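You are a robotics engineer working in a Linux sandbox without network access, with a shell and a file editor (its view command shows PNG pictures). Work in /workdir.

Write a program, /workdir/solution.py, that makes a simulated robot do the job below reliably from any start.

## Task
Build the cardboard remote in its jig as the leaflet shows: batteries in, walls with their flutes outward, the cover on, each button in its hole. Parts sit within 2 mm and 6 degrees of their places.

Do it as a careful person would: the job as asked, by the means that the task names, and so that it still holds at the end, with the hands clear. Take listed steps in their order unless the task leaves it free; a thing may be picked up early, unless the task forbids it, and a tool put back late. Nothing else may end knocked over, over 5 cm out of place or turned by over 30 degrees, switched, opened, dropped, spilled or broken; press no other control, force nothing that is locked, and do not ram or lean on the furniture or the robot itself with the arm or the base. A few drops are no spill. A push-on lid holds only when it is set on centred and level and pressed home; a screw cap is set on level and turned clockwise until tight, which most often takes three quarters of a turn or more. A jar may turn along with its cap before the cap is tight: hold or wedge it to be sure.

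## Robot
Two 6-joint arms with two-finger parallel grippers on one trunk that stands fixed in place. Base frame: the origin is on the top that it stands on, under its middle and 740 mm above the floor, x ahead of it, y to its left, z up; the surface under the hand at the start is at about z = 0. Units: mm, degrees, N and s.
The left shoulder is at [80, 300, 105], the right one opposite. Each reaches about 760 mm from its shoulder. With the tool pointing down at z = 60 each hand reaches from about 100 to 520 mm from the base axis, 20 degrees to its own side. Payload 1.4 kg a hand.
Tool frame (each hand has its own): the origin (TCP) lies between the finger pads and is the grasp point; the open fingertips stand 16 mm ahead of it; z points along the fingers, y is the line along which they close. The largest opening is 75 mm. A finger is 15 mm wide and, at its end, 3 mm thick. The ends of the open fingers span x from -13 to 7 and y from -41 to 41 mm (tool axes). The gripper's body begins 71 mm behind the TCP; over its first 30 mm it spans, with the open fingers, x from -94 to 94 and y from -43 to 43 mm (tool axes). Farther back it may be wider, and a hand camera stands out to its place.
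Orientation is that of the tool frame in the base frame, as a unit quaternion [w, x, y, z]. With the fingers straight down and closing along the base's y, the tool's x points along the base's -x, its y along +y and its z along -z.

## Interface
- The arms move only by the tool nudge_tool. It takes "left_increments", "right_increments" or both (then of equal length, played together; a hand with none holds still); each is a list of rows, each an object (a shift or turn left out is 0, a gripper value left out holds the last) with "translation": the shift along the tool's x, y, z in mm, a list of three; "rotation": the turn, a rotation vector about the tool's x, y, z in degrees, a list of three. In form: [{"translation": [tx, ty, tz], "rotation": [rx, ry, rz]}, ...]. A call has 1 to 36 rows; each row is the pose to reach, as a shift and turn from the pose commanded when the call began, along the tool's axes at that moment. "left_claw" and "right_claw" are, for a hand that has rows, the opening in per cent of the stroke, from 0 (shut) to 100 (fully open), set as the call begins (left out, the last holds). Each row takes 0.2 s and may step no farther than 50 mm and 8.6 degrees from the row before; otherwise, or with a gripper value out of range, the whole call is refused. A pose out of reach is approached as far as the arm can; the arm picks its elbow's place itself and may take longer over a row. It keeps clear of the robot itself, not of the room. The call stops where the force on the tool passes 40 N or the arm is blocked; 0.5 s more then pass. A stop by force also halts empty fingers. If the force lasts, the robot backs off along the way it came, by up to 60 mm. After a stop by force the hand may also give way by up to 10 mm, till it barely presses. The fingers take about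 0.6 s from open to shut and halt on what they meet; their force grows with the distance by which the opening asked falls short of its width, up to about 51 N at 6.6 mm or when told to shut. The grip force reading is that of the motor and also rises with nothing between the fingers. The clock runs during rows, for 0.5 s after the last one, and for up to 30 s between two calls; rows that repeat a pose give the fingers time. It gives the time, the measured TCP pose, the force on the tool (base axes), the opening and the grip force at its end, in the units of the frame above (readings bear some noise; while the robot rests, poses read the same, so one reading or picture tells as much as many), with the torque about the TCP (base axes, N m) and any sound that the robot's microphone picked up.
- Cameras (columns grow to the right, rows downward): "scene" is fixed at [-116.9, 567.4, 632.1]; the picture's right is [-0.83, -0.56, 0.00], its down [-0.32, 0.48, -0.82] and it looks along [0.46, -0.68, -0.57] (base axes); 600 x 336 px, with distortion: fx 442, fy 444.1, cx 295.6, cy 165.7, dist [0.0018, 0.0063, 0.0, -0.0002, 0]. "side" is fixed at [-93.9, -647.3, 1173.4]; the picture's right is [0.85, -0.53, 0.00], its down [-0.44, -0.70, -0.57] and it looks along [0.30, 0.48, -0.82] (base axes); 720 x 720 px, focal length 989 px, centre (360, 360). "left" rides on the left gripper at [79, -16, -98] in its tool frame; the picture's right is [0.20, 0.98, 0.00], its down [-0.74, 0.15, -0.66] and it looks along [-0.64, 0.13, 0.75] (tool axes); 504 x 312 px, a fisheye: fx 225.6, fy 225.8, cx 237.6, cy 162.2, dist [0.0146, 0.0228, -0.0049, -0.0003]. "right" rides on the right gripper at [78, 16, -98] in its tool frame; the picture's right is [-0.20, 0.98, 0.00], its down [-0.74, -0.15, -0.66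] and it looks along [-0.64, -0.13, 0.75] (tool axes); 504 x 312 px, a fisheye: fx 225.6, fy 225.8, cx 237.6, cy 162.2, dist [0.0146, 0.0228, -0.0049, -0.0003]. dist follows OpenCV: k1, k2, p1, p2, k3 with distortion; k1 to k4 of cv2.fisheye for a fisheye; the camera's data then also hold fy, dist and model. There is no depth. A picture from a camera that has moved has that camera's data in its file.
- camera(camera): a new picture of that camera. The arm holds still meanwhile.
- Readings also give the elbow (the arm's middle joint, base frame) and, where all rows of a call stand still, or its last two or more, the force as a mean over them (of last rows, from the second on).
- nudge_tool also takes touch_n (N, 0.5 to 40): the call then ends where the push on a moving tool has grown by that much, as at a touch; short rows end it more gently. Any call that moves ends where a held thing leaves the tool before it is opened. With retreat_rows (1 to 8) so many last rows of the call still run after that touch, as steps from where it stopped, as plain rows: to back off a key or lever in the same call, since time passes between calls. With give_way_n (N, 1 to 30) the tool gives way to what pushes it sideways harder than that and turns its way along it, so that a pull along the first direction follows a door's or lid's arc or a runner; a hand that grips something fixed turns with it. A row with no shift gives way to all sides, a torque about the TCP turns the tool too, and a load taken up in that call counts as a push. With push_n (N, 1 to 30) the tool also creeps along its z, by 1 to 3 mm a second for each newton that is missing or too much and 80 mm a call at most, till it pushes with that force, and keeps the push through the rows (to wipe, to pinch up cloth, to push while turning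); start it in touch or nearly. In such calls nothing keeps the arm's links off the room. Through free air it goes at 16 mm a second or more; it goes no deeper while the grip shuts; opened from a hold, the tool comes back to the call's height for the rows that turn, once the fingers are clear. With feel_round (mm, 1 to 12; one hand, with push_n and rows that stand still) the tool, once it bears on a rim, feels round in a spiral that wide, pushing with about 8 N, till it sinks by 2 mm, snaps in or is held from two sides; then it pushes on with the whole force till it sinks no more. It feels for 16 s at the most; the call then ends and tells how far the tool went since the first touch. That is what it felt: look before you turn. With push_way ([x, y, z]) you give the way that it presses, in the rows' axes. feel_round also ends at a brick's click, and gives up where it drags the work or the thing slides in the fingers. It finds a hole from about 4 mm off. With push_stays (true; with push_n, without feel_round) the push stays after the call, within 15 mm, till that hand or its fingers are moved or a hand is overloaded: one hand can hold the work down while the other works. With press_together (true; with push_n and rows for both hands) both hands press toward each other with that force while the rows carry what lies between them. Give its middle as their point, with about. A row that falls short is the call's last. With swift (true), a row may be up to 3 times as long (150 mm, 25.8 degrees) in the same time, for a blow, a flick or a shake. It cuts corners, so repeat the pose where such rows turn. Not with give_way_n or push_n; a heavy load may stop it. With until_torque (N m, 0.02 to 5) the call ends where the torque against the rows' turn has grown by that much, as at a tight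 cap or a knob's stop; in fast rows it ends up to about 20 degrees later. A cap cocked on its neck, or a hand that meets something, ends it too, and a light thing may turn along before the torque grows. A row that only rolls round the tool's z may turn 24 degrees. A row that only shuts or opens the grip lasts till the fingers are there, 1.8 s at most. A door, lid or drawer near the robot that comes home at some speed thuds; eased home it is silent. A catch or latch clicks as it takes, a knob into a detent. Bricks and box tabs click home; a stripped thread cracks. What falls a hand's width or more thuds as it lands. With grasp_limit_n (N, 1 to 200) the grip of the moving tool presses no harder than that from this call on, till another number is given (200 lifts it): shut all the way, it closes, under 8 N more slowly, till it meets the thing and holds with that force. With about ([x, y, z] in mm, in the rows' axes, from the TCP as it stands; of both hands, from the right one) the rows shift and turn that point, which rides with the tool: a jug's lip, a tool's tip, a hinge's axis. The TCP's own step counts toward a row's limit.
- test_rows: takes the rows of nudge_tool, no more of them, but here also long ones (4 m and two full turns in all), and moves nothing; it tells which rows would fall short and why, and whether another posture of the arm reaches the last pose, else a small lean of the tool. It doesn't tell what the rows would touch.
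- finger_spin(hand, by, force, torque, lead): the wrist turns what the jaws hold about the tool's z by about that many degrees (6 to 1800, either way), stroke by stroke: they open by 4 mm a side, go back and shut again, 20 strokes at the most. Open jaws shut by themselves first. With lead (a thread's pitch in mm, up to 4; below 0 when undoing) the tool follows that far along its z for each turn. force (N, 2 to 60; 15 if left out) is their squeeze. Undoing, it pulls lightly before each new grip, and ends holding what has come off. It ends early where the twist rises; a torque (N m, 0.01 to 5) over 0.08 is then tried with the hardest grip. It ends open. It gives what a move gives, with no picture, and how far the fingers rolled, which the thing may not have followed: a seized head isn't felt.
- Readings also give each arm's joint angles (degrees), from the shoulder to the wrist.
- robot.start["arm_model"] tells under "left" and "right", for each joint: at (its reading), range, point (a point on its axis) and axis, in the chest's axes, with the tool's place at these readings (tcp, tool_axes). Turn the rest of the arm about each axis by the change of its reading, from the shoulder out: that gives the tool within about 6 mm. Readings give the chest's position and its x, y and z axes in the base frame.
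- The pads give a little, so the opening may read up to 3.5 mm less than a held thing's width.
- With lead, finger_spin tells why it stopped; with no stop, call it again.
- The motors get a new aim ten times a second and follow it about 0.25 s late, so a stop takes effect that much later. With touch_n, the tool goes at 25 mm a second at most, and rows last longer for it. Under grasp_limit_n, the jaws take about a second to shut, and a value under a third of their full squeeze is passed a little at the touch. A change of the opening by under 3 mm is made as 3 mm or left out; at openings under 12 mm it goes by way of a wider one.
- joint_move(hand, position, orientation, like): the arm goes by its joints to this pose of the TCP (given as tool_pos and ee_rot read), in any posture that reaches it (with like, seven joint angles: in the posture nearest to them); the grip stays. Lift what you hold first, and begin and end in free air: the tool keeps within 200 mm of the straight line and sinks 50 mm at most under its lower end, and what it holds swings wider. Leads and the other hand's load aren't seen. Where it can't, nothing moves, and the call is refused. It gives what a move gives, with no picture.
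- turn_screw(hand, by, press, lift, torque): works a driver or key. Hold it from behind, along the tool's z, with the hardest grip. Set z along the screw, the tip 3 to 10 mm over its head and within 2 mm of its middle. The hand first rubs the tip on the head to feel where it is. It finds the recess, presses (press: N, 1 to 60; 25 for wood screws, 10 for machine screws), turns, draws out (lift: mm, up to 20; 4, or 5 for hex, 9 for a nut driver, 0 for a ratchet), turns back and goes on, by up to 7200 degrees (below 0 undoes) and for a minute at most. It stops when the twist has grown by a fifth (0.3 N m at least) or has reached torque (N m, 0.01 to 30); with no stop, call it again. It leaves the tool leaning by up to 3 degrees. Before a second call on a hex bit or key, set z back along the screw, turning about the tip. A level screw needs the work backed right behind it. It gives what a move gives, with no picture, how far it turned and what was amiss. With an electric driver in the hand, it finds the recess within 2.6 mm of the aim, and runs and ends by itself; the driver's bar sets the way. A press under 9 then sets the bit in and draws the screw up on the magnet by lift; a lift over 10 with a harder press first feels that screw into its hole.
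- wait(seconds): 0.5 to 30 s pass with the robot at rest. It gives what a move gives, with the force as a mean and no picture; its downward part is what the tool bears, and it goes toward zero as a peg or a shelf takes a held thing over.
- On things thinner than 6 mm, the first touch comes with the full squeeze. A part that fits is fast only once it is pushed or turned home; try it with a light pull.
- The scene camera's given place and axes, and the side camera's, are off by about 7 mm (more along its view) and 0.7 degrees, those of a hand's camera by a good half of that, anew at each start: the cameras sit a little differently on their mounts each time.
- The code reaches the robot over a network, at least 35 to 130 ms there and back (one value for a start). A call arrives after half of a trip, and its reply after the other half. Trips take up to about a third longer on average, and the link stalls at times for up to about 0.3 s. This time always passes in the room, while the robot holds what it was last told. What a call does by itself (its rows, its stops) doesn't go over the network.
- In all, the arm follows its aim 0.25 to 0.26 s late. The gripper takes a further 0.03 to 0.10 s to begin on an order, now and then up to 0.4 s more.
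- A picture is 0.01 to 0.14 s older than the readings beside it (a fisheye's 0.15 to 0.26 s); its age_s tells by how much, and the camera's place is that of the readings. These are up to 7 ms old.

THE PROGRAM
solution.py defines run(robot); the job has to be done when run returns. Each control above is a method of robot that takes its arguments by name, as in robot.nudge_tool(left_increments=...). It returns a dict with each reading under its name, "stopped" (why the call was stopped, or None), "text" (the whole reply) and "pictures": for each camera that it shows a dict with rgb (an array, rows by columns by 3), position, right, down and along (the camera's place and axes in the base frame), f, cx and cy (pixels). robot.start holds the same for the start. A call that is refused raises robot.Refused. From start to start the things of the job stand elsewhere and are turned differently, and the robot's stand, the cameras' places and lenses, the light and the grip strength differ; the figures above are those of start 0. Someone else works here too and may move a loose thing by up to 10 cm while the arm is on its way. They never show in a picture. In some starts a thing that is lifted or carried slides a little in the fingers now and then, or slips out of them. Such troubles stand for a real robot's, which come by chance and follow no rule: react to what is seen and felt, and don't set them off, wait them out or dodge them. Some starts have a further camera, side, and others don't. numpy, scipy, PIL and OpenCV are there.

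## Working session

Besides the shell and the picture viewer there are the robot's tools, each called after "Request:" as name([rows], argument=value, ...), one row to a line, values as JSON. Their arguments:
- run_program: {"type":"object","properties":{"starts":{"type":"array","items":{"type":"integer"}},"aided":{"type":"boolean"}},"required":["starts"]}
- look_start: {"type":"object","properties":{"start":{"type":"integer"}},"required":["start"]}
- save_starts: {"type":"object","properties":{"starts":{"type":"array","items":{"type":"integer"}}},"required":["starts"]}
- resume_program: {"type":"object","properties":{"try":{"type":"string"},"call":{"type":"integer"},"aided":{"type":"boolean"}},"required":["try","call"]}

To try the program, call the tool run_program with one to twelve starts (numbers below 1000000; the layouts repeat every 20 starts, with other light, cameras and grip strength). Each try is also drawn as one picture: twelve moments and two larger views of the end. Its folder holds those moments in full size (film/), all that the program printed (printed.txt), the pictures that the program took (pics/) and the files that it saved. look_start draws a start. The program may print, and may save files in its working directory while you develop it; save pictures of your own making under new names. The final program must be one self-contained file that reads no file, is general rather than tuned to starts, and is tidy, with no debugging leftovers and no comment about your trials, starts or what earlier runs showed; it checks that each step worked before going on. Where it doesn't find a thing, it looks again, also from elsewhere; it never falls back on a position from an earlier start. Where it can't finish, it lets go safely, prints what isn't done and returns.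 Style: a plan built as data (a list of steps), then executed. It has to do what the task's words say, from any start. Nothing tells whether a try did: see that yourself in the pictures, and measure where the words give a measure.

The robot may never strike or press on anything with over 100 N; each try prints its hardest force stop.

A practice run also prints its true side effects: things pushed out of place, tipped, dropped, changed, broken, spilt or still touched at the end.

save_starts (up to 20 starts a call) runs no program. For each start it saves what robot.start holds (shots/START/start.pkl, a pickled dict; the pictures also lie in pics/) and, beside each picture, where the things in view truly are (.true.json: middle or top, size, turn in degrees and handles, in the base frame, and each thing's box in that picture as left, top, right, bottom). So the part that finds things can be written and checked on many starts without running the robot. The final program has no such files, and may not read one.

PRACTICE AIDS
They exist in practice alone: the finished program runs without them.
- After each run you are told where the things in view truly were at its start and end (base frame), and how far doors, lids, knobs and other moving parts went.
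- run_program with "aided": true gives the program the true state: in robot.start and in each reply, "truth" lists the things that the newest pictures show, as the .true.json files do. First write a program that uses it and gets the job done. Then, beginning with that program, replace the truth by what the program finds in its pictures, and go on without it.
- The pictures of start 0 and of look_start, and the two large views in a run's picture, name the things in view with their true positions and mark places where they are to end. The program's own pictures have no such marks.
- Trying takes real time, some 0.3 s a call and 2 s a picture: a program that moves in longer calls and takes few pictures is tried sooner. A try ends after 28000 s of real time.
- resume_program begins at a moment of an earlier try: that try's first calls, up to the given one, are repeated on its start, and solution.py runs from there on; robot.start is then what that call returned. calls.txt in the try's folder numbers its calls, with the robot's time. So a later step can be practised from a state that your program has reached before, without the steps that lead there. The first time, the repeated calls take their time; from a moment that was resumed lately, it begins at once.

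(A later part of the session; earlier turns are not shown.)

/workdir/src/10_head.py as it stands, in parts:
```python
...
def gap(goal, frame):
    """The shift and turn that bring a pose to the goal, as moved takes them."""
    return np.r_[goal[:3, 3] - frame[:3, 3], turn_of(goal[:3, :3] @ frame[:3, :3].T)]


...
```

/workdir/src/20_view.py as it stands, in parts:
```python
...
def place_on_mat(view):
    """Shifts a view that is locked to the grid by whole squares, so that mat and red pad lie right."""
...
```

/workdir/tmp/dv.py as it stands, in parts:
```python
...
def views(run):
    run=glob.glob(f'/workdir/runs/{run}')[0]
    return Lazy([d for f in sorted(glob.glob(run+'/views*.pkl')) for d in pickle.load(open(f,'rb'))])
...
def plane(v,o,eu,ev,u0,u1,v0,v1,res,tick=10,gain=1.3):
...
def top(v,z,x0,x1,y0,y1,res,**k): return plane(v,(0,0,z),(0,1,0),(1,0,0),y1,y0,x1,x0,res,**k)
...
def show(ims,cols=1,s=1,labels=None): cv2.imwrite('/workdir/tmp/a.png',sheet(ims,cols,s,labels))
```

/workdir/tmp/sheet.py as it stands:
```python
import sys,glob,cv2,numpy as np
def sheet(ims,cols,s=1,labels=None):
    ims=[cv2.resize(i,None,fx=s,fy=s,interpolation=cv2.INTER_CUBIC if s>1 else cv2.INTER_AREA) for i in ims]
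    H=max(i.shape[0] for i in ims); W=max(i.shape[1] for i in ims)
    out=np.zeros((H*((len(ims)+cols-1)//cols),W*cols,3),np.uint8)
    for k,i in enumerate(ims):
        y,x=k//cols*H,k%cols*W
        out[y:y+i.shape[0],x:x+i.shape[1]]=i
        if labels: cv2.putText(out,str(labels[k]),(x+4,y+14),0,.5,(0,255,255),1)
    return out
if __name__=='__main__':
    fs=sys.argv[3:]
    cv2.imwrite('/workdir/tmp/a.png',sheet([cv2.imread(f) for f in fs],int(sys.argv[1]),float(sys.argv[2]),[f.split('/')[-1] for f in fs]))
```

```bash
cd /workdir && head -22 runs/009_start0/say.txt | cut -c1-150; grep -n "NOGRID\|REPLY\|Trace" runs/009_start*/say.txt | cut -c1-200 | head -20
```

```text
[5 v-1 t4] mount [ 2.3   0.58 -1.63 -0.18  0.09 -0.4 ] 0.7984496124031008
[5 v-1 t4] True True [-391.94   54.28    0.  ]
[7 v0 t6] survey err [ 0.37 12.04  2.87  0.82  0.35  1.26] innov [4.18 8.87 2.23]  w 0.0 [-4.1, 0.3, -1.0]
[9 v1 t9] survey err [-3.35 -2.43 -0.33 -0.18  0.23 -0.18] innov [-0.8  -1.49 -1.68]  w 0.0 [-3.1, -2.0, -1.0]
[11 v2 t12] survey err [-2.17 -0.49 -0.93  0.02  0.   -1.24] innov [-0.99 -0.04 -1.13]  w 0.0 [-3.3, -2.1, -0.7]
[13 v3 t14] survey err [-0.05  4.28  2.02  0.1  -0.82  0.23] innov [ 0.47  3.1  -0.25]  w 0.0 [-5.4, -0.4, -2.8]
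[15 v4 t18] survey err [-2.77  0.68  2.47 -0.01  0.05  1.15] innov [-0.79  0.5  -0.11]  w 0.0 [-1.6, -0.2, 0.1]
[17 v5 t21] survey err [ 5.52  1.27 -2.77  0.63 -0.    1.03] innov [2.65 0.11 0.14]  w 0.0 [4.7, -1.7, 1.5]
[23 v5 t28] mount [ 2.08  2.82  7.18 -0.32 -0.11 -0.28] 0.9437984496124031
[23 v5 t28] True True [-388.95   54.72    0.  ]
[25 v6 t31] survey err [-6.88 -0.57 -0.05  0.45  0.67 -1.37] innov [-1.28 -1.04 -0.21]  w 0.0 [-7.1, -0.5, -2.8]
[27 v7 t33] survey err [ 3.47  4.79  0.16  0.07 -0.38  0.57] innov [ 2.01  3.19 -1.54]  w 0.0 [-4.2, 3.7, -2.2]
[29 v8 t37] survey err [ 0.49  1.72  0.5   0.23 -0.21  1.16] innov [ 1.03 -0.12 -1.37]  w 0.0 [-4.1, 3.8, -1.5]
[31 v9 t39] survey err [-3.2  -4.79  1.33  0.03 -0.05 -0.03] innov [-1.29 -4.36  1.18]  w 0.0 [-1.3, 0.3, 0.1]
[33 v10 t42] survey err [-5.83 -1.74  2.3  -0.4   0.6  -1.38] innov [-1.77 -0.37  0.55]  w 0.0 [-0.8, -1.7, 0.2]
[35 v11 t46] survey err [ 3.22 -1.13 -2.27  0.43  0.12 -0.97] innov [ 2.77 -0.66 -0.04]  w 0.0 [3.9, -0.5, 0.7]
[36 v11 t48] ==== batt left (0, -90, -90)
[38 v12 t54] above err [-0.89  3.93 -1.11  0.72 -0.04  0.6 ] innov [-0.19  2.8  -1.14]  w 20.0 [-1.7, 1.5, -0.9]
[40 v13 t57] at err [-0.55  0.27  0.18  0.08 -0.02 -0.18] innov [0.09 0.28 0.29]  w 20.0 [-1.1, 0.6, -0.9]
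[42 v14 t60] shut err [-0.63  0.24  0.21  0.09 -0.04 -0.03] innov [-0.11  0.12  0.07]  w 9.6 [-1.0, 1.5, 0.4]
[44 v15 t64] over err [ 1.9   3.26  2.31  0.01 -0.36  0.24] innov [1.34 1.37 0.1 ]  w 9.6 [-8.1, 9.2, -2.8]
[46 v16 t68] hover err [ 0.05  0.81 -3.34  0.44  0.07  0.11] innov [ 0.49 -0.12 -0.68]  w 9.6 [4.6, -4.0, 0.8]
```

View /workdir/runs/009_start9/film.png

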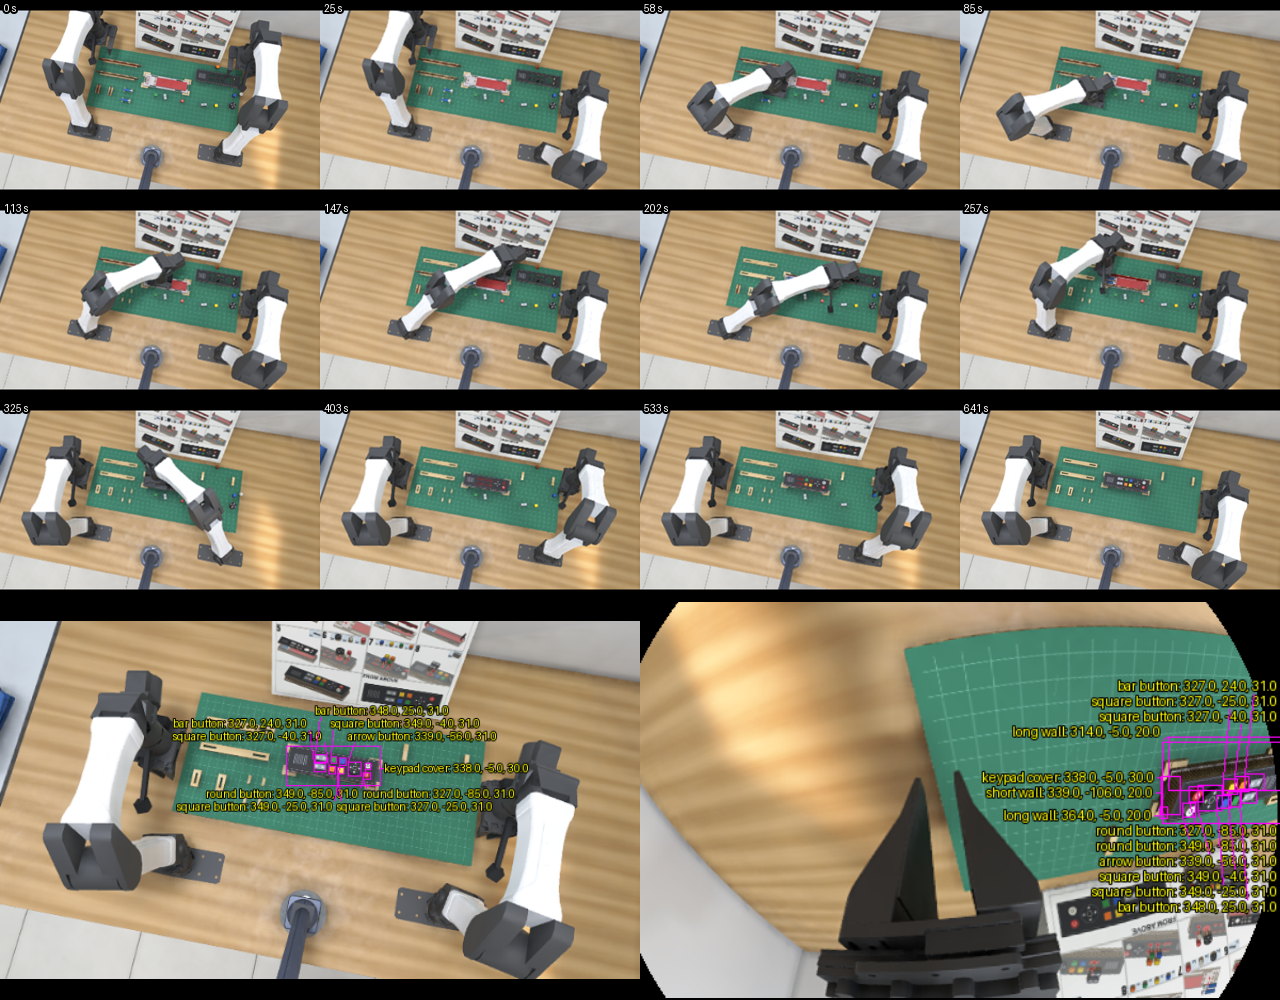

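```bash
cd /workdir
grep -v "open err\|left err\| at err\|over err" runs/009_start0/say.txt | cut -c1-130 | sed -n '29,72p'; echo; grep -v "open err\|left err\| at err\|over err\|above" runs/009_start2/say.txt | cut -c1-130 | sed -n '27,62p'
```

```text
[74 v29 t112] ==== long left (20, -90, -90)
[76 v30 t116] above err [-1.05  0.2   1.09 -0.11 -0.02 -0.08] innov [-0.7   0.05  2.09]  w 13.0 [0.2, -0.1, 0.0]
[80 v32 t122] shut err [-0.44  0.31 -0.23  0.07 -0.02 -0.14] innov [ 0.1   0.28 -0.01]  w 3.8 [-2.2, -0.2, 0.9]
[86 v35 t135] direct err [-0.62  0.25 -2.46  0.15 -0.21  0.02] innov [ 0.43  0.35 -0.96]  w 3.8 [-2.2, 2.2, -0.3]
[88 v36 t138] down err [ 0.31 -0.71 -0.17 -0.39 -0.3  -0.03] innov [0.29 0.19 0.32]  w 3.8 [3.1, -2.3, 2.4]
[93 v38 t144] truth long wall [25. -1. 20.] 90.0 0 [9.0, 31.0]
[93 v38 t144] ==== long left (10, -90, -90)
[95 v39 t148] above err [-0.87 -0.31  2.37 -0.47 -0.17  0.23] innov [ 0.42 -0.3   2.77]  w 13.4 [-3.6, 1.1, -0.3]
[99 v41 t154] shut err [-0.05 -0.14 -0.48  0.02 -0.12  0.1 ] innov [-0.1  -0.26  0.  ]  w 3.8 [0.4, -0.5, -0.1]
[105 v44 t168] direct err [-0.28 -0.42 -2.22  0.04 -0.25 -0.14] innov [-0.47 -0.53  0.16]  w 3.8 [0.7, -1.0, 0.1]
[107 v45 t171] down err [-0.03 -0.7  -0.73  0.03 -0.26 -0.19] innov [-0.59 -0.66  0.23]  w 3.8 [2.7, -2.9, 0.5]
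[112 v47 t176] truth long wall [-25.   0.  20.] -90.0 0 [9.0, 31.0]
[112 v47 t176] ==== short left (40, 0, 0)
[114 v48 t181] above err [-3.1  -2.31 -2.39  0.08  0.19 -0.85] innov [-2.4  -2.03 -0.65]  w 13.6 [1.6, -1.5, -0.1]
[118 v50 t187] shut err [-1.16 -0.22 -0.91 -0.11 -0.03 -0.14] innov [-0.26 -0.35 -0.08]  w 3.8 [0.2, -0.5, 0.0]
[124 v53 t203] direct err [ 4.93 -3.08  8.29 -1.   -2.14  0.38] innov [-0.28 -0.6   0.03]  w 3.8 [4.0, -8.5, 4.0]
[126 v54 t210] spiral1.5 err [ 2.33 -1.82  8.63 -0.72 -1.41 -0.01] innov [ 0.35 -0.9  -0.02]  w 3.8 [-4.1, 9.5, -1.0]
[128 v55 t218] spiral2.5 err [ 0.88 -1.04 -0.54  0.03 -0.32  0.05] innov [-0.03 -0.3  -0.18]  w 3.8 [-2.7, 6.8, -0.9]
[130 v56 t226] spiral3.5 err [-0.48 -0.94 -3.17  0.24 -0.3  -0.18] innov [-1.09 -0.81 -0.55]  w 3.8 [3.9, -6.0, 2.0]
[132 v57 t229] down err [ 0.2  -0.68  0.49 -0.1  -0.56 -0.04] innov [-1.09 -0.77 -0.46]  w 3.8 [-0.9, 0.4, -0.8]
[137 v59 t235] truth short wall [   0. -100.   20.] 0.0 0 [9.0, 31.0]
[137 v59 t235] ==== short left (0, 0, 0)
[139 v60 t241] above err [-0.49 -2.07  2.04 -0.76 -0.06  0.35] innov [-0.46 -1.59  2.05]  w 13.9 [-0.2, -0.2, 0.5]
[143 v62 t247] shut err [-0.53 -0.61 -0.38 -0.21 -0.09 -0.26] innov [-0.17 -0.16 -0.02]  w 3.8 [-1.3, -0.9, -0.8]
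[149 v65 t261] direct err [-0.71 -0.52 -2.06  0.06 -0.22 -0.48] innov [-0.74 -1.31  0.01]  w 3.8 [-3.2, 2.4, -0.2]
[151 v66 t263] down err [-0.48  0.09 -2.16  0.09 -0.18 -0.09] innov [-0.   -0.07 -0.08]  w 3.8 [1.3, -0.9, 0.3]
[156 v68 t269] truth short wall [ -1. 100.  20.] 180.0 0 [9.0, 31.0]
[156 v68 t269] ==== cover right (0, 90, 90)
[159 v69 t277] above err [-0.81 -2.32 -0.51 -0.32  0.1  -0.32] innov [-0.06 -1.91  0.16]  w 68.0 [-5.5, -0.4, -1.9]
[163 v71 t287] shut err [-2.89 -1.69  7.89 -0.78 -0.08 -0.06] innov [-0.42 -0.49 -0.12]  w 0.0 [-0.5, 0.6, 3.1]
[169 v74 t300] direct err [-0.23 -0.63 -1.74 -0.33 -0.13  0.15] innov [ 0.37 -0.36  0.13]  w 0.0 [-0.8, -0.9, -1.0]
[171 v75 t303] down err [-0.04 -0.89 -2.36 -0.18 -0.19 -0.1 ] innov [ 0.32 -0.5   0.02]  w 0.0 [1.0, 1.6, 0.2]
[176 v77 t308] truth long wall [26.  0. 20.] 90.0 20 [9.0, 31.0]
[176 v77 t308] ==== arrow right (0, -19.0, 360)
[178 v78 t314] above err [ 0.9   2.31  3.34  0.6  -0.87 -0.01] innov [1.26 2.02 3.51]  w 39.4 [-0.2, -0.1, -0.4]
[182 v80 t322] shut err [-0.59 -0.19 -0.2   0.23 -0.12  0.08] innov [-0.16 -0.11 -0.  ]  w 0.0 [-1.0, 0.1, 0.4]
[188 v83 t335] direct err [-0.9  -1.29 -3.96 -0.32  0.12  0.1 ] innov [-0.   -0.22 -0.15]  w 0.0 [0.4, 0.0, -0.3]
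[190 v84 t339] down err [ 0.63 -0.68  2.82 -0.24  0.1  -0.03] innov [-0.14 -0.49 -0.27]  w 0.0 [2.1, 1.2, 0.7]
[194 v86 t342] truth short wall [   0. -101.   20.] 0.0 0 [9.0, 31.0]
[194 v86 t342] ==== round right (0, -21.0, 360)
[196 v87 t346] above err [-1.53 -1.45 -0.13 -0.23  0.24 -0.09] innov [-0.46 -0.3   0.53]  w 23.0 [0.1, 0.2, -0.3]
[200 v89 t353] shut err [-0.15 -0.27 -0.68 -0.06  0.07  0.01] innov [-0.17  0.33 -0.01]  w 0.0 [-0.4, 0.4, -0.5]
[206 v92 t364] direct err [-0.57 -0.24 -2.51 -0.11  0.22  0.11] innov [-0.54  0.05  0.11]  w 0.0 [-3.4, -1.1, -1.5]
[208 v93 t368] down err [-0.79 -0.93  5.21 -0.09  0.01  0.12] innov [-0.21 -0.24  0.09]  w 0.0 [-1.4, -1.0, -0.4]

[74 v29 t109] ==== long left (0, -90, -90)
[80 v32 t120] shut err [-0.39 -0.27 -0.61  0.04  0.05 -0.18] innov [-0.08  0.22  0.02]  w 3.8 [0.6, -0.2, -0.5]
[86 v35 t134] direct err [-0.08  0.1  -2.16  0.14 -0.06 -0.03] innov [-0.08 -0.28  0.01]  w 3.8 [-5.7, 3.7, -1.2]
[88 v36 t137] down err [-0.73  0.12 -1.56 -0.12 -0.06  0.07] innov [ 0.2   0.62 -0.29]  w 3.8 [2.4, -1.3, 1.1]
[93 v38 t142] truth long wall [24.  0. 20.] 90.0 0 [9.0, 31.0]
[93 v38 t142] ==== long left (0, -90, -90)
[99 v41 t152] shut err [-0.41 -0.65  0.49  0.01  0.09  0.05] innov [ 0.15 -0.07  0.17]  w 3.8 [-2.4, 0.8, 0.2]
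[105 v44 t166] direct err [-1.03  0.39 -3.26  0.22 -0.06 -0.1 ] innov [-0.2  -0.2  -0.02]  w 3.8 [-1.2, 1.2, -0.1]
[107 v45 t169] down err [-0.09 -0.04 -2.55  0.11 -0.1  -0.1 ] innov [-0.35  0.09 -0.03]  w 3.8 [0.9, 0.3, -0.3]
[112 v47 t174] truth long wall [-25.  -1.  20.] -90.0 0 [9.0, 31.0]
[112 v47 t174] ==== short left (10, 0, 0)
[118 v50 t185] shut err [ 0.45 -0.01  0.22 -0.02 -0.16  0.01] innov [ 0.03  0.01 -0.  ]  w 3.8 [1.8, -0.4, 0.7]
[124 v53 t200] direct err [ 0.33 -1.14  9.46 -0.77 -1.15 -0.16] innov [-0.66 -0.31  0.21]  w 3.8 [-4.7, 4.0, 1.3]
[126 v54 t208] spiral1.5 err [ 0.92 -1.76  9.49 -0.99 -1.04 -0.08] innov [0.06 0.29 0.38]  w 3.8 [-7.3, 7.8, 0.3]
[128 v55 t216] spiral2.5 err [-1.47 -1.14  0.68 -0.18 -0.03 -0.06] innov [-0.56 -0.17 -0.51]  w 3.8 [-2.2, 0.8, 0.7]
[130 v56 t224] spiral3.5 err [-0.32 -0.38 -1.68 -0.   -0.2  -0.06] innov [-0.5  -0.   -0.89]  w 3.8 [3.5, -4.0, 1.7]
[132 v57 t227] down err [-0.05 -0.14 -0.41  0.02 -0.25  0.07] innov [-0.11  0.33 -0.53]  w 3.8 [0.6, -0.6, -0.3]
[137 v59 t232] truth short wall [   0. -100.   20.] 0.0 0 [9.0, 31.0]
[137 v59 t232] ==== short left (0, 0, 0)
[143 v62 t244] shut err [-0.38 -0.42  0.59 -0.03  0.07 -0.16] innov [-0.04  0.01  0.11]  w 3.8 [0.1, 0.9, -0.3]
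[149 v65 t258] direct err [-1.35 -0.28 -1.82  0.21  0.09 -0.05] innov [ 0.15 -0.07 -0.09]  w 3.8 [-0.9, 1.3, -0.3]
[151 v66 t261] down err [ 0.36 -0.16 -1.62  0.08 -0.17  0.07] innov [-0.02  0.37 -0.04]  w 3.8 [3.0, -1.4, 0.6]
[156 v68 t266] truth short wall [  0. 100.  20.] 180.0 0 [9.0, 31.0]
[156 v68 t266] ==== cover right (10, 90, 90)
[163 v71 t280] shut err [-0.   -0.97  0.27 -0.02 -0.13 -0.08] innov [ 0.11 -0.28 -0.02]  w 57.8 [0.6, -0.4, 0.5]
[169 v74 t293] direct err [ 0.29  1.22 -0.41  0.12 -0.22  0.1 ] innov [-0.15  0.71  0.07]  w 57.6 [6.7, 6.2, 2.6]
[171 v75 t301] spiral1.5 err [ 0.21 -0.4  -0.49  0.01 -0.   -0.01] innov [-0.02  0.06  0.17]  w 57.6 [0.0, -0.6, 0.7]
[173 v76 t309] spiral2.5 err [-0.09 -0.43 -1.23 -0.24 -0.07 -0.04] innov [ 0.69 -0.48  0.06]  w 57.6 [-4.0, -5.6, -1.4]
[175 v77 t312] down err [ 0.1   0.13  3.91  0.27 -0.57 -0.03] innov [-0.62  0.29  0.09]  w 57.6 [4.4, 4.0, 3.0]
[177 v78 t317] push err [ 0.11 -0.02  3.64  1.09 -0.83 -0.16] innov [ 0.42 -0.2   0.78]  w 57.6 [-6.8, -7.2, 3.4]
[182 v80 t323] truth keypad cover [ 1.  1. 31.] -90.0 1 [26.0, 36.0]
[182 v80 t323] ==== arrow right (10, 40.0, 360)
[188 v83 t334] shut err [ 0.01 -0.2   0.84 -0.   -0.18  0.03] innov [ 0.07 -0.12  0.15]  w 28.6 [1.0, 0.0, 0.5]
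[194 v86 t346] direct err [-0.61 -1.06 -2.71 -0.2   0.18 -0.07] innov [0.44 0.23 0.11]  w 28.6 [-5.7, -4.1, -3.0]
[196 v87 t350] down err [-0.44 -0.3   3.4  -0.12  0.15  0.06] innov [-0.51  0.07  0.2 ]  w 28.6 [-1.5, -1.2, -0.4]
[200 v89 t353] truth arrow button [  0. -51.  31.] 180.0 0 [21.0, 41.0]
```

```bash
cd /workdir && cat > tmp/sv.py <<'E'
from dv import *
# sv.py run cols scale idx...
C=views(sys.argv[1]); I=[int(i) for i in sys.argv[4:]]
show([cv2.convertScaleAbs(C[i].rgb[...,::-1],alpha=1.2) for i in I],int(sys.argv[2]),float(sys.argv[3]),labels=I)
E
python tmp/sv.py 009_start0 3 1 0 1 2 3 4 5 6 7 8 9 48 52
```

```text
(no output)
```

View /workdir/tmp/a.png

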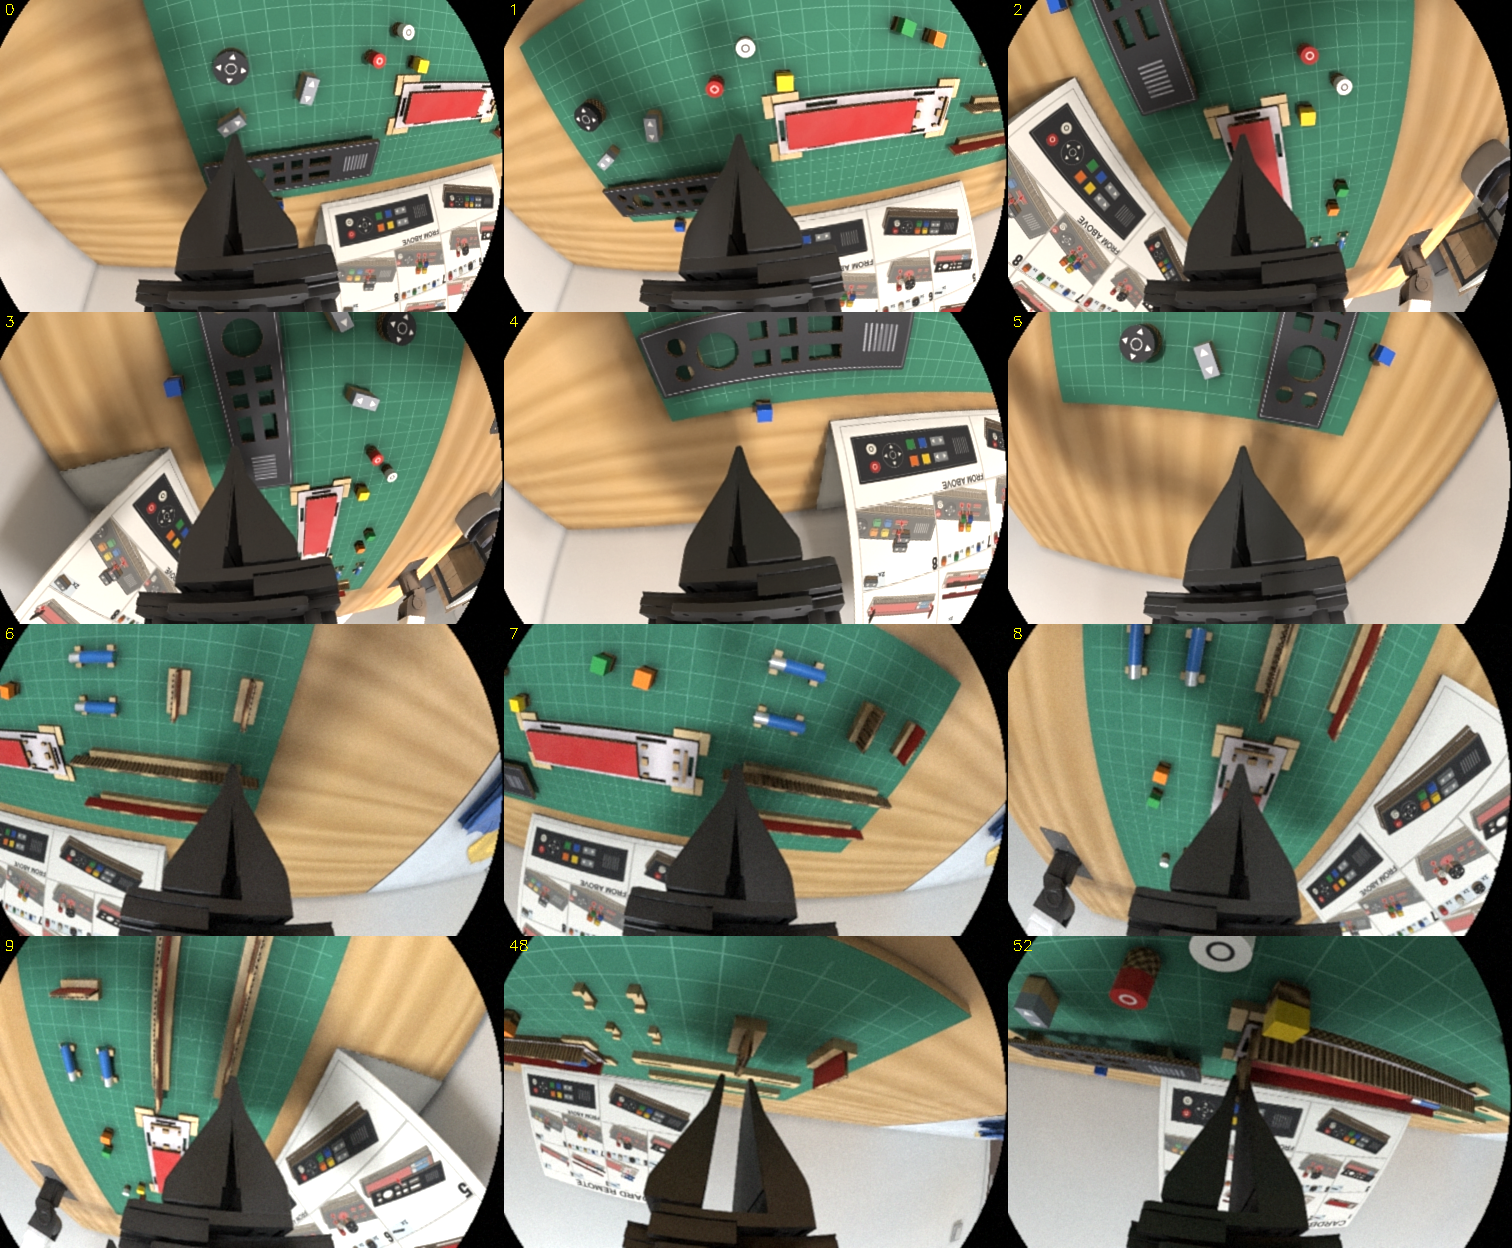

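```bash
cd /workdir && cat > tmp/hist.py <<'E'
import pickle,sys,numpy as np,glob
run=glob.glob('/workdir/runs/'+sys.argv[1])[0]
L=pickle.load(open(run+'/log.pkl','rb')); J=None; last={}
for i,(n,k,r) in enumerate(L):
    T=r.get('truth') or []
    if J is None:
        c=[t for t in T if 'cover' in t['name']]
        if not c: continue
        J=np.r_[np.array(c[0]['centre'][:2])-(65,-235),0]
    for t in T:
        p=np.array(t['centre'])-J
        if any(w in t['name'] for w in sys.argv[2:]) and abs(p[0])<40 and abs(p[1])<115 and p[2]<(34 if 'cover' in t['name'] else 24):
            key=(t['name'],tuple(np.round(p[:2]/25))); val=(tuple(p),t['tilt'])
            if key not in last or abs(last[key][1]-val[1])>1 or np.abs(np.array(last[key][0])-p).max()>1: print(i+1,t['name'],p,t['yaw'],t['tilt'],t['foot_top_z']); last[key]=val
E
for s in 9 0 2; do echo $s; python tmp/hist.py 009_start$s wall cover; done
cat > tmp/t15.py <<'E'
from dv import *
C=views('009_start0')
for i in range(12):
    v=C[i]; f=v.frame; ok=place_on_mat(v); print(i,ok,gap(v.frame,f)[:2]); v.frame=f
D=views('009_start2')
ims=[plane(C[52],(x,0,0),(0,1,0),(0,0,1),-120,-350,35,0,1/6,gain=2.5) for x in(44,)]
ims+=[plane(C[52],(-26.3,0,0),(0,1,0),(0,0,1),115,-115,40,0,1/6,gain=2)]
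ims+=[plane(C[7],(-7,0,0),(0,1,0),(0,0,1),350,120,40,0,1/6,gain=2)]
ims+=[top(D[i],30.7,-40,40,-115,115,1/6,gain=1.6) for i in (68,80)]
show(ims)
E
python tmp/t15.py
```

```text
9
85 long wall [24.  0. 23.] 90.0 0 [12.0, 34.0]
87 long wall [24.  0. 20.] 90.0 0 [9.0, 31.0]
89 long wall [24.  0. 23.] 90.0 0 [11.0, 34.0]
90 long wall [24.  0. 20.] 90.0 0 [9.0, 31.0]
106 long wall [-24.   0.  20.] -90.0 0 [9.0, 31.0]
123 long wall [24. -1. 23.] 91.0 2 [8.0, 38.0]
127 long wall [27.  0. 20.] 90.0 23 [9.0, 31.0]
129 short wall [   0. -100.   22.] 0.0 1 [10.0, 33.0]
132 short wall [  -1. -100.   20.] 0.0 0 [9.0, 31.0]
148 short wall [   1. -100.   20.] 0.0 0 [9.0, 31.0]
154 long wall [27.  0. 20.] 90.0 21 [9.0, 31.0]
154 long wall [-24.   0.  21.] -89.0 2 [8.0, 33.0]
158 long wall [-24.   0.  20.] -89.0 0 [9.0, 31.0]
172 short wall [  0. 100.  20.] 180.0 0 [9.0, 31.0]
174 long wall [24.  0. 20.] 90.0 0 [9.0, 31.0]
176 keypad cover [ 0. -1. 30.] -90.0 0 [26.0, 35.0]
178 keypad cover [-1. -1. 32.] -90.0 0 [27.0, 37.0]
179 keypad cover [-1. -1. 30.] -90.0 0 [26.0, 35.0]
213 short wall [ -1. 100.  20.] 180.0 2 [9.0, 31.0]
241 short wall [ -1. 100.  20.] 180.0 0 [9.0, 31.0]
344 long wall [-25.   0.  20.] -90.0 2 [9.0, 31.0]
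0
87 long wall [25. -1. 21.] 90.0 0 [10.0, 33.0]
104 long wall [-24.   0.  23.] -90.0 0 [12.0, 34.0]
106 long wall [-24.  -1.  21.] -90.0 0 [10.0, 32.0]
121 long wall [24. -1. 20.] 90.0 2 [9.0, 31.0]
127 long wall [27. -1. 20.] 90.0 23 [9.0, 31.0]
129 long wall [26.  0. 20.] 90.0 20 [9.0, 31.0]
129 long wall [-27.   0.  20.] -90.0 20 [9.0, 31.0]
129 short wall [   0. -101.   23.] 0.0 2 [11.0, 34.0]
134 short wall [   0. -103.   20.] 0.0 26 [9.0, 31.0]
135 short wall [   0. -102.   20.] 0.0 18 [9.0, 31.0]
136 short wall [   0. -100.   20.] 0.0 0 [9.0, 31.0]
150 short wall [  0. 101.  20.] 180.0 0 [9.0, 31.0]
269 long wall [27.  0. 20.] 90.0 25 [9.0, 31.0]
269 long wall [-27.   0.  20.] -90.0 25 [9.0, 31.0]
271 long wall [24.  1. 20.] 90.0 0 [9.0, 31.0]
273 long wall [-24.   1.  20.] -90.0 0 [9.0, 31.0]
2
85 long wall [24.  0. 23.] 90.0 0 [12.0, 35.0]
87 long wall [24.  0. 20.] 90.0 0 [9.0, 31.0]
104 long wall [-25.   0.  23.] -90.0 0 [12.0, 34.0]
106 long wall [-24.   0.  20.] -90.0 0 [9.0, 31.0]
125 long wall [23. -1. 23.] 91.0 2 [8.0, 38.0]
127 long wall [27. -1. 20.] 90.0 23 [9.0, 31.0]
127 long wall [-25.  -1.  20.] -90.0 2 [9.0, 31.0]
129 long wall [-25.   0.  20.] -90.0 0 [9.0, 31.0]
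131 short wall [   0. -100.   21.] 0.0 1 [10.0, 32.0]
133 long wall [26.  0. 20.] 90.0 21 [9.0, 31.0]
148 long wall [-25.   0.  20.] -90.0 3 [9.0, 31.0]
150 long wall [-25.   0.  20.] -90.0 0 [9.0, 31.0]
150 short wall [  0. 100.  20.] 180.0 0 [9.0, 31.0]
166 keypad cover [ 0.  0. 33.] -90.0 1 [26.0, 40.0]
168 long wall [26. -1. 20.] 90.0 23 [9.0, 31.0]
168 short wall [  0. 101.  20.] -180.0 4 [9.0, 31.0]
168 keypad cover [ 0.  1. 31.] -90.0 0 [26.0, 36.0]
170 long wall [27. -1. 20.] 90.0 25 [9.0, 31.0]
170 short wall [  0. 100.  20.] 180.0 0 [9.0, 31.0]
172 long wall [26. -1. 20.] 90.0 21 [9.0, 31.0]
178 short wall [  0. 100.  20.] -180.0 3 [9.0, 31.0]
193 long wall [26. -1. 20.] 90.0 17 [9.0, 31.0]
193 short wall [  0. 100.  20.] -180.0 0 [9.0, 31.0]
193 keypad cover [ 0. -1. 31.] -90.0 1 [26.0, 36.0]
195 long wall [26. -1. 20.] 90.0 19 [9.0, 31.0]
233 long wall [26. -1. 20.] 90.0 21 [9.0, 31.0]
251 short wall [   0. -101.   20.] 0.0 3 [8.0, 31.0]
253 long wall [27. -1. 20.] 90.0 24 [9.0, 31.0]
253 long wall [-24.  -1.  20.] -90.0 4 [9.0, 31.0]
253 keypad cover [ 2. -2. 31.] -90.0 0 [26.0, 36.0]
268 short wall [   0. -101.   20.] 0.0 0 [9.0, 31.0]
268 keypad cover [-1. -1. 31.] -89.0 0 [26.0, 36.0]
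270 long wall [-25.  -1.  20.] -90.0 0 [9.0, 31.0]
289 long wall [27. -1. 21.] 90.0 27 [10.0, 31.0]
308 long wall [-25.  -1.  20.] -90.0 3 [9.0, 31.0]
308 short wall [  0. 101.  20.] -180.0 4 [9.0, 31.0]
308 keypad cover [-2.  1. 30.] -90.0 0 [26.0, 35.0]
310 short wall [  0. 100.  20.] 180.0 2 [8.0, 31.0]
327 long wall [-25.  -1.  20.] -90.0 1 [9.0, 31.0]
329 short wall [  0. 100.  20.] -180.0 0 [9.0, 31.0]
331 keypad cover [ 1. -1. 30.] -90.0 0 [25.0, 35.0]
0 True [20.  0.]
1 True [20.  0.]
2 True [20.  0.]
3 True [20.  0.]
4 True [20.  0.]
5 True [20.  0.]
6 True [0. 0.]
7 True [0. 0.]
8 True [0. 0.]
9 True [0. 0.]
10 True [0. 0.]
11 True [0. 0.]
```

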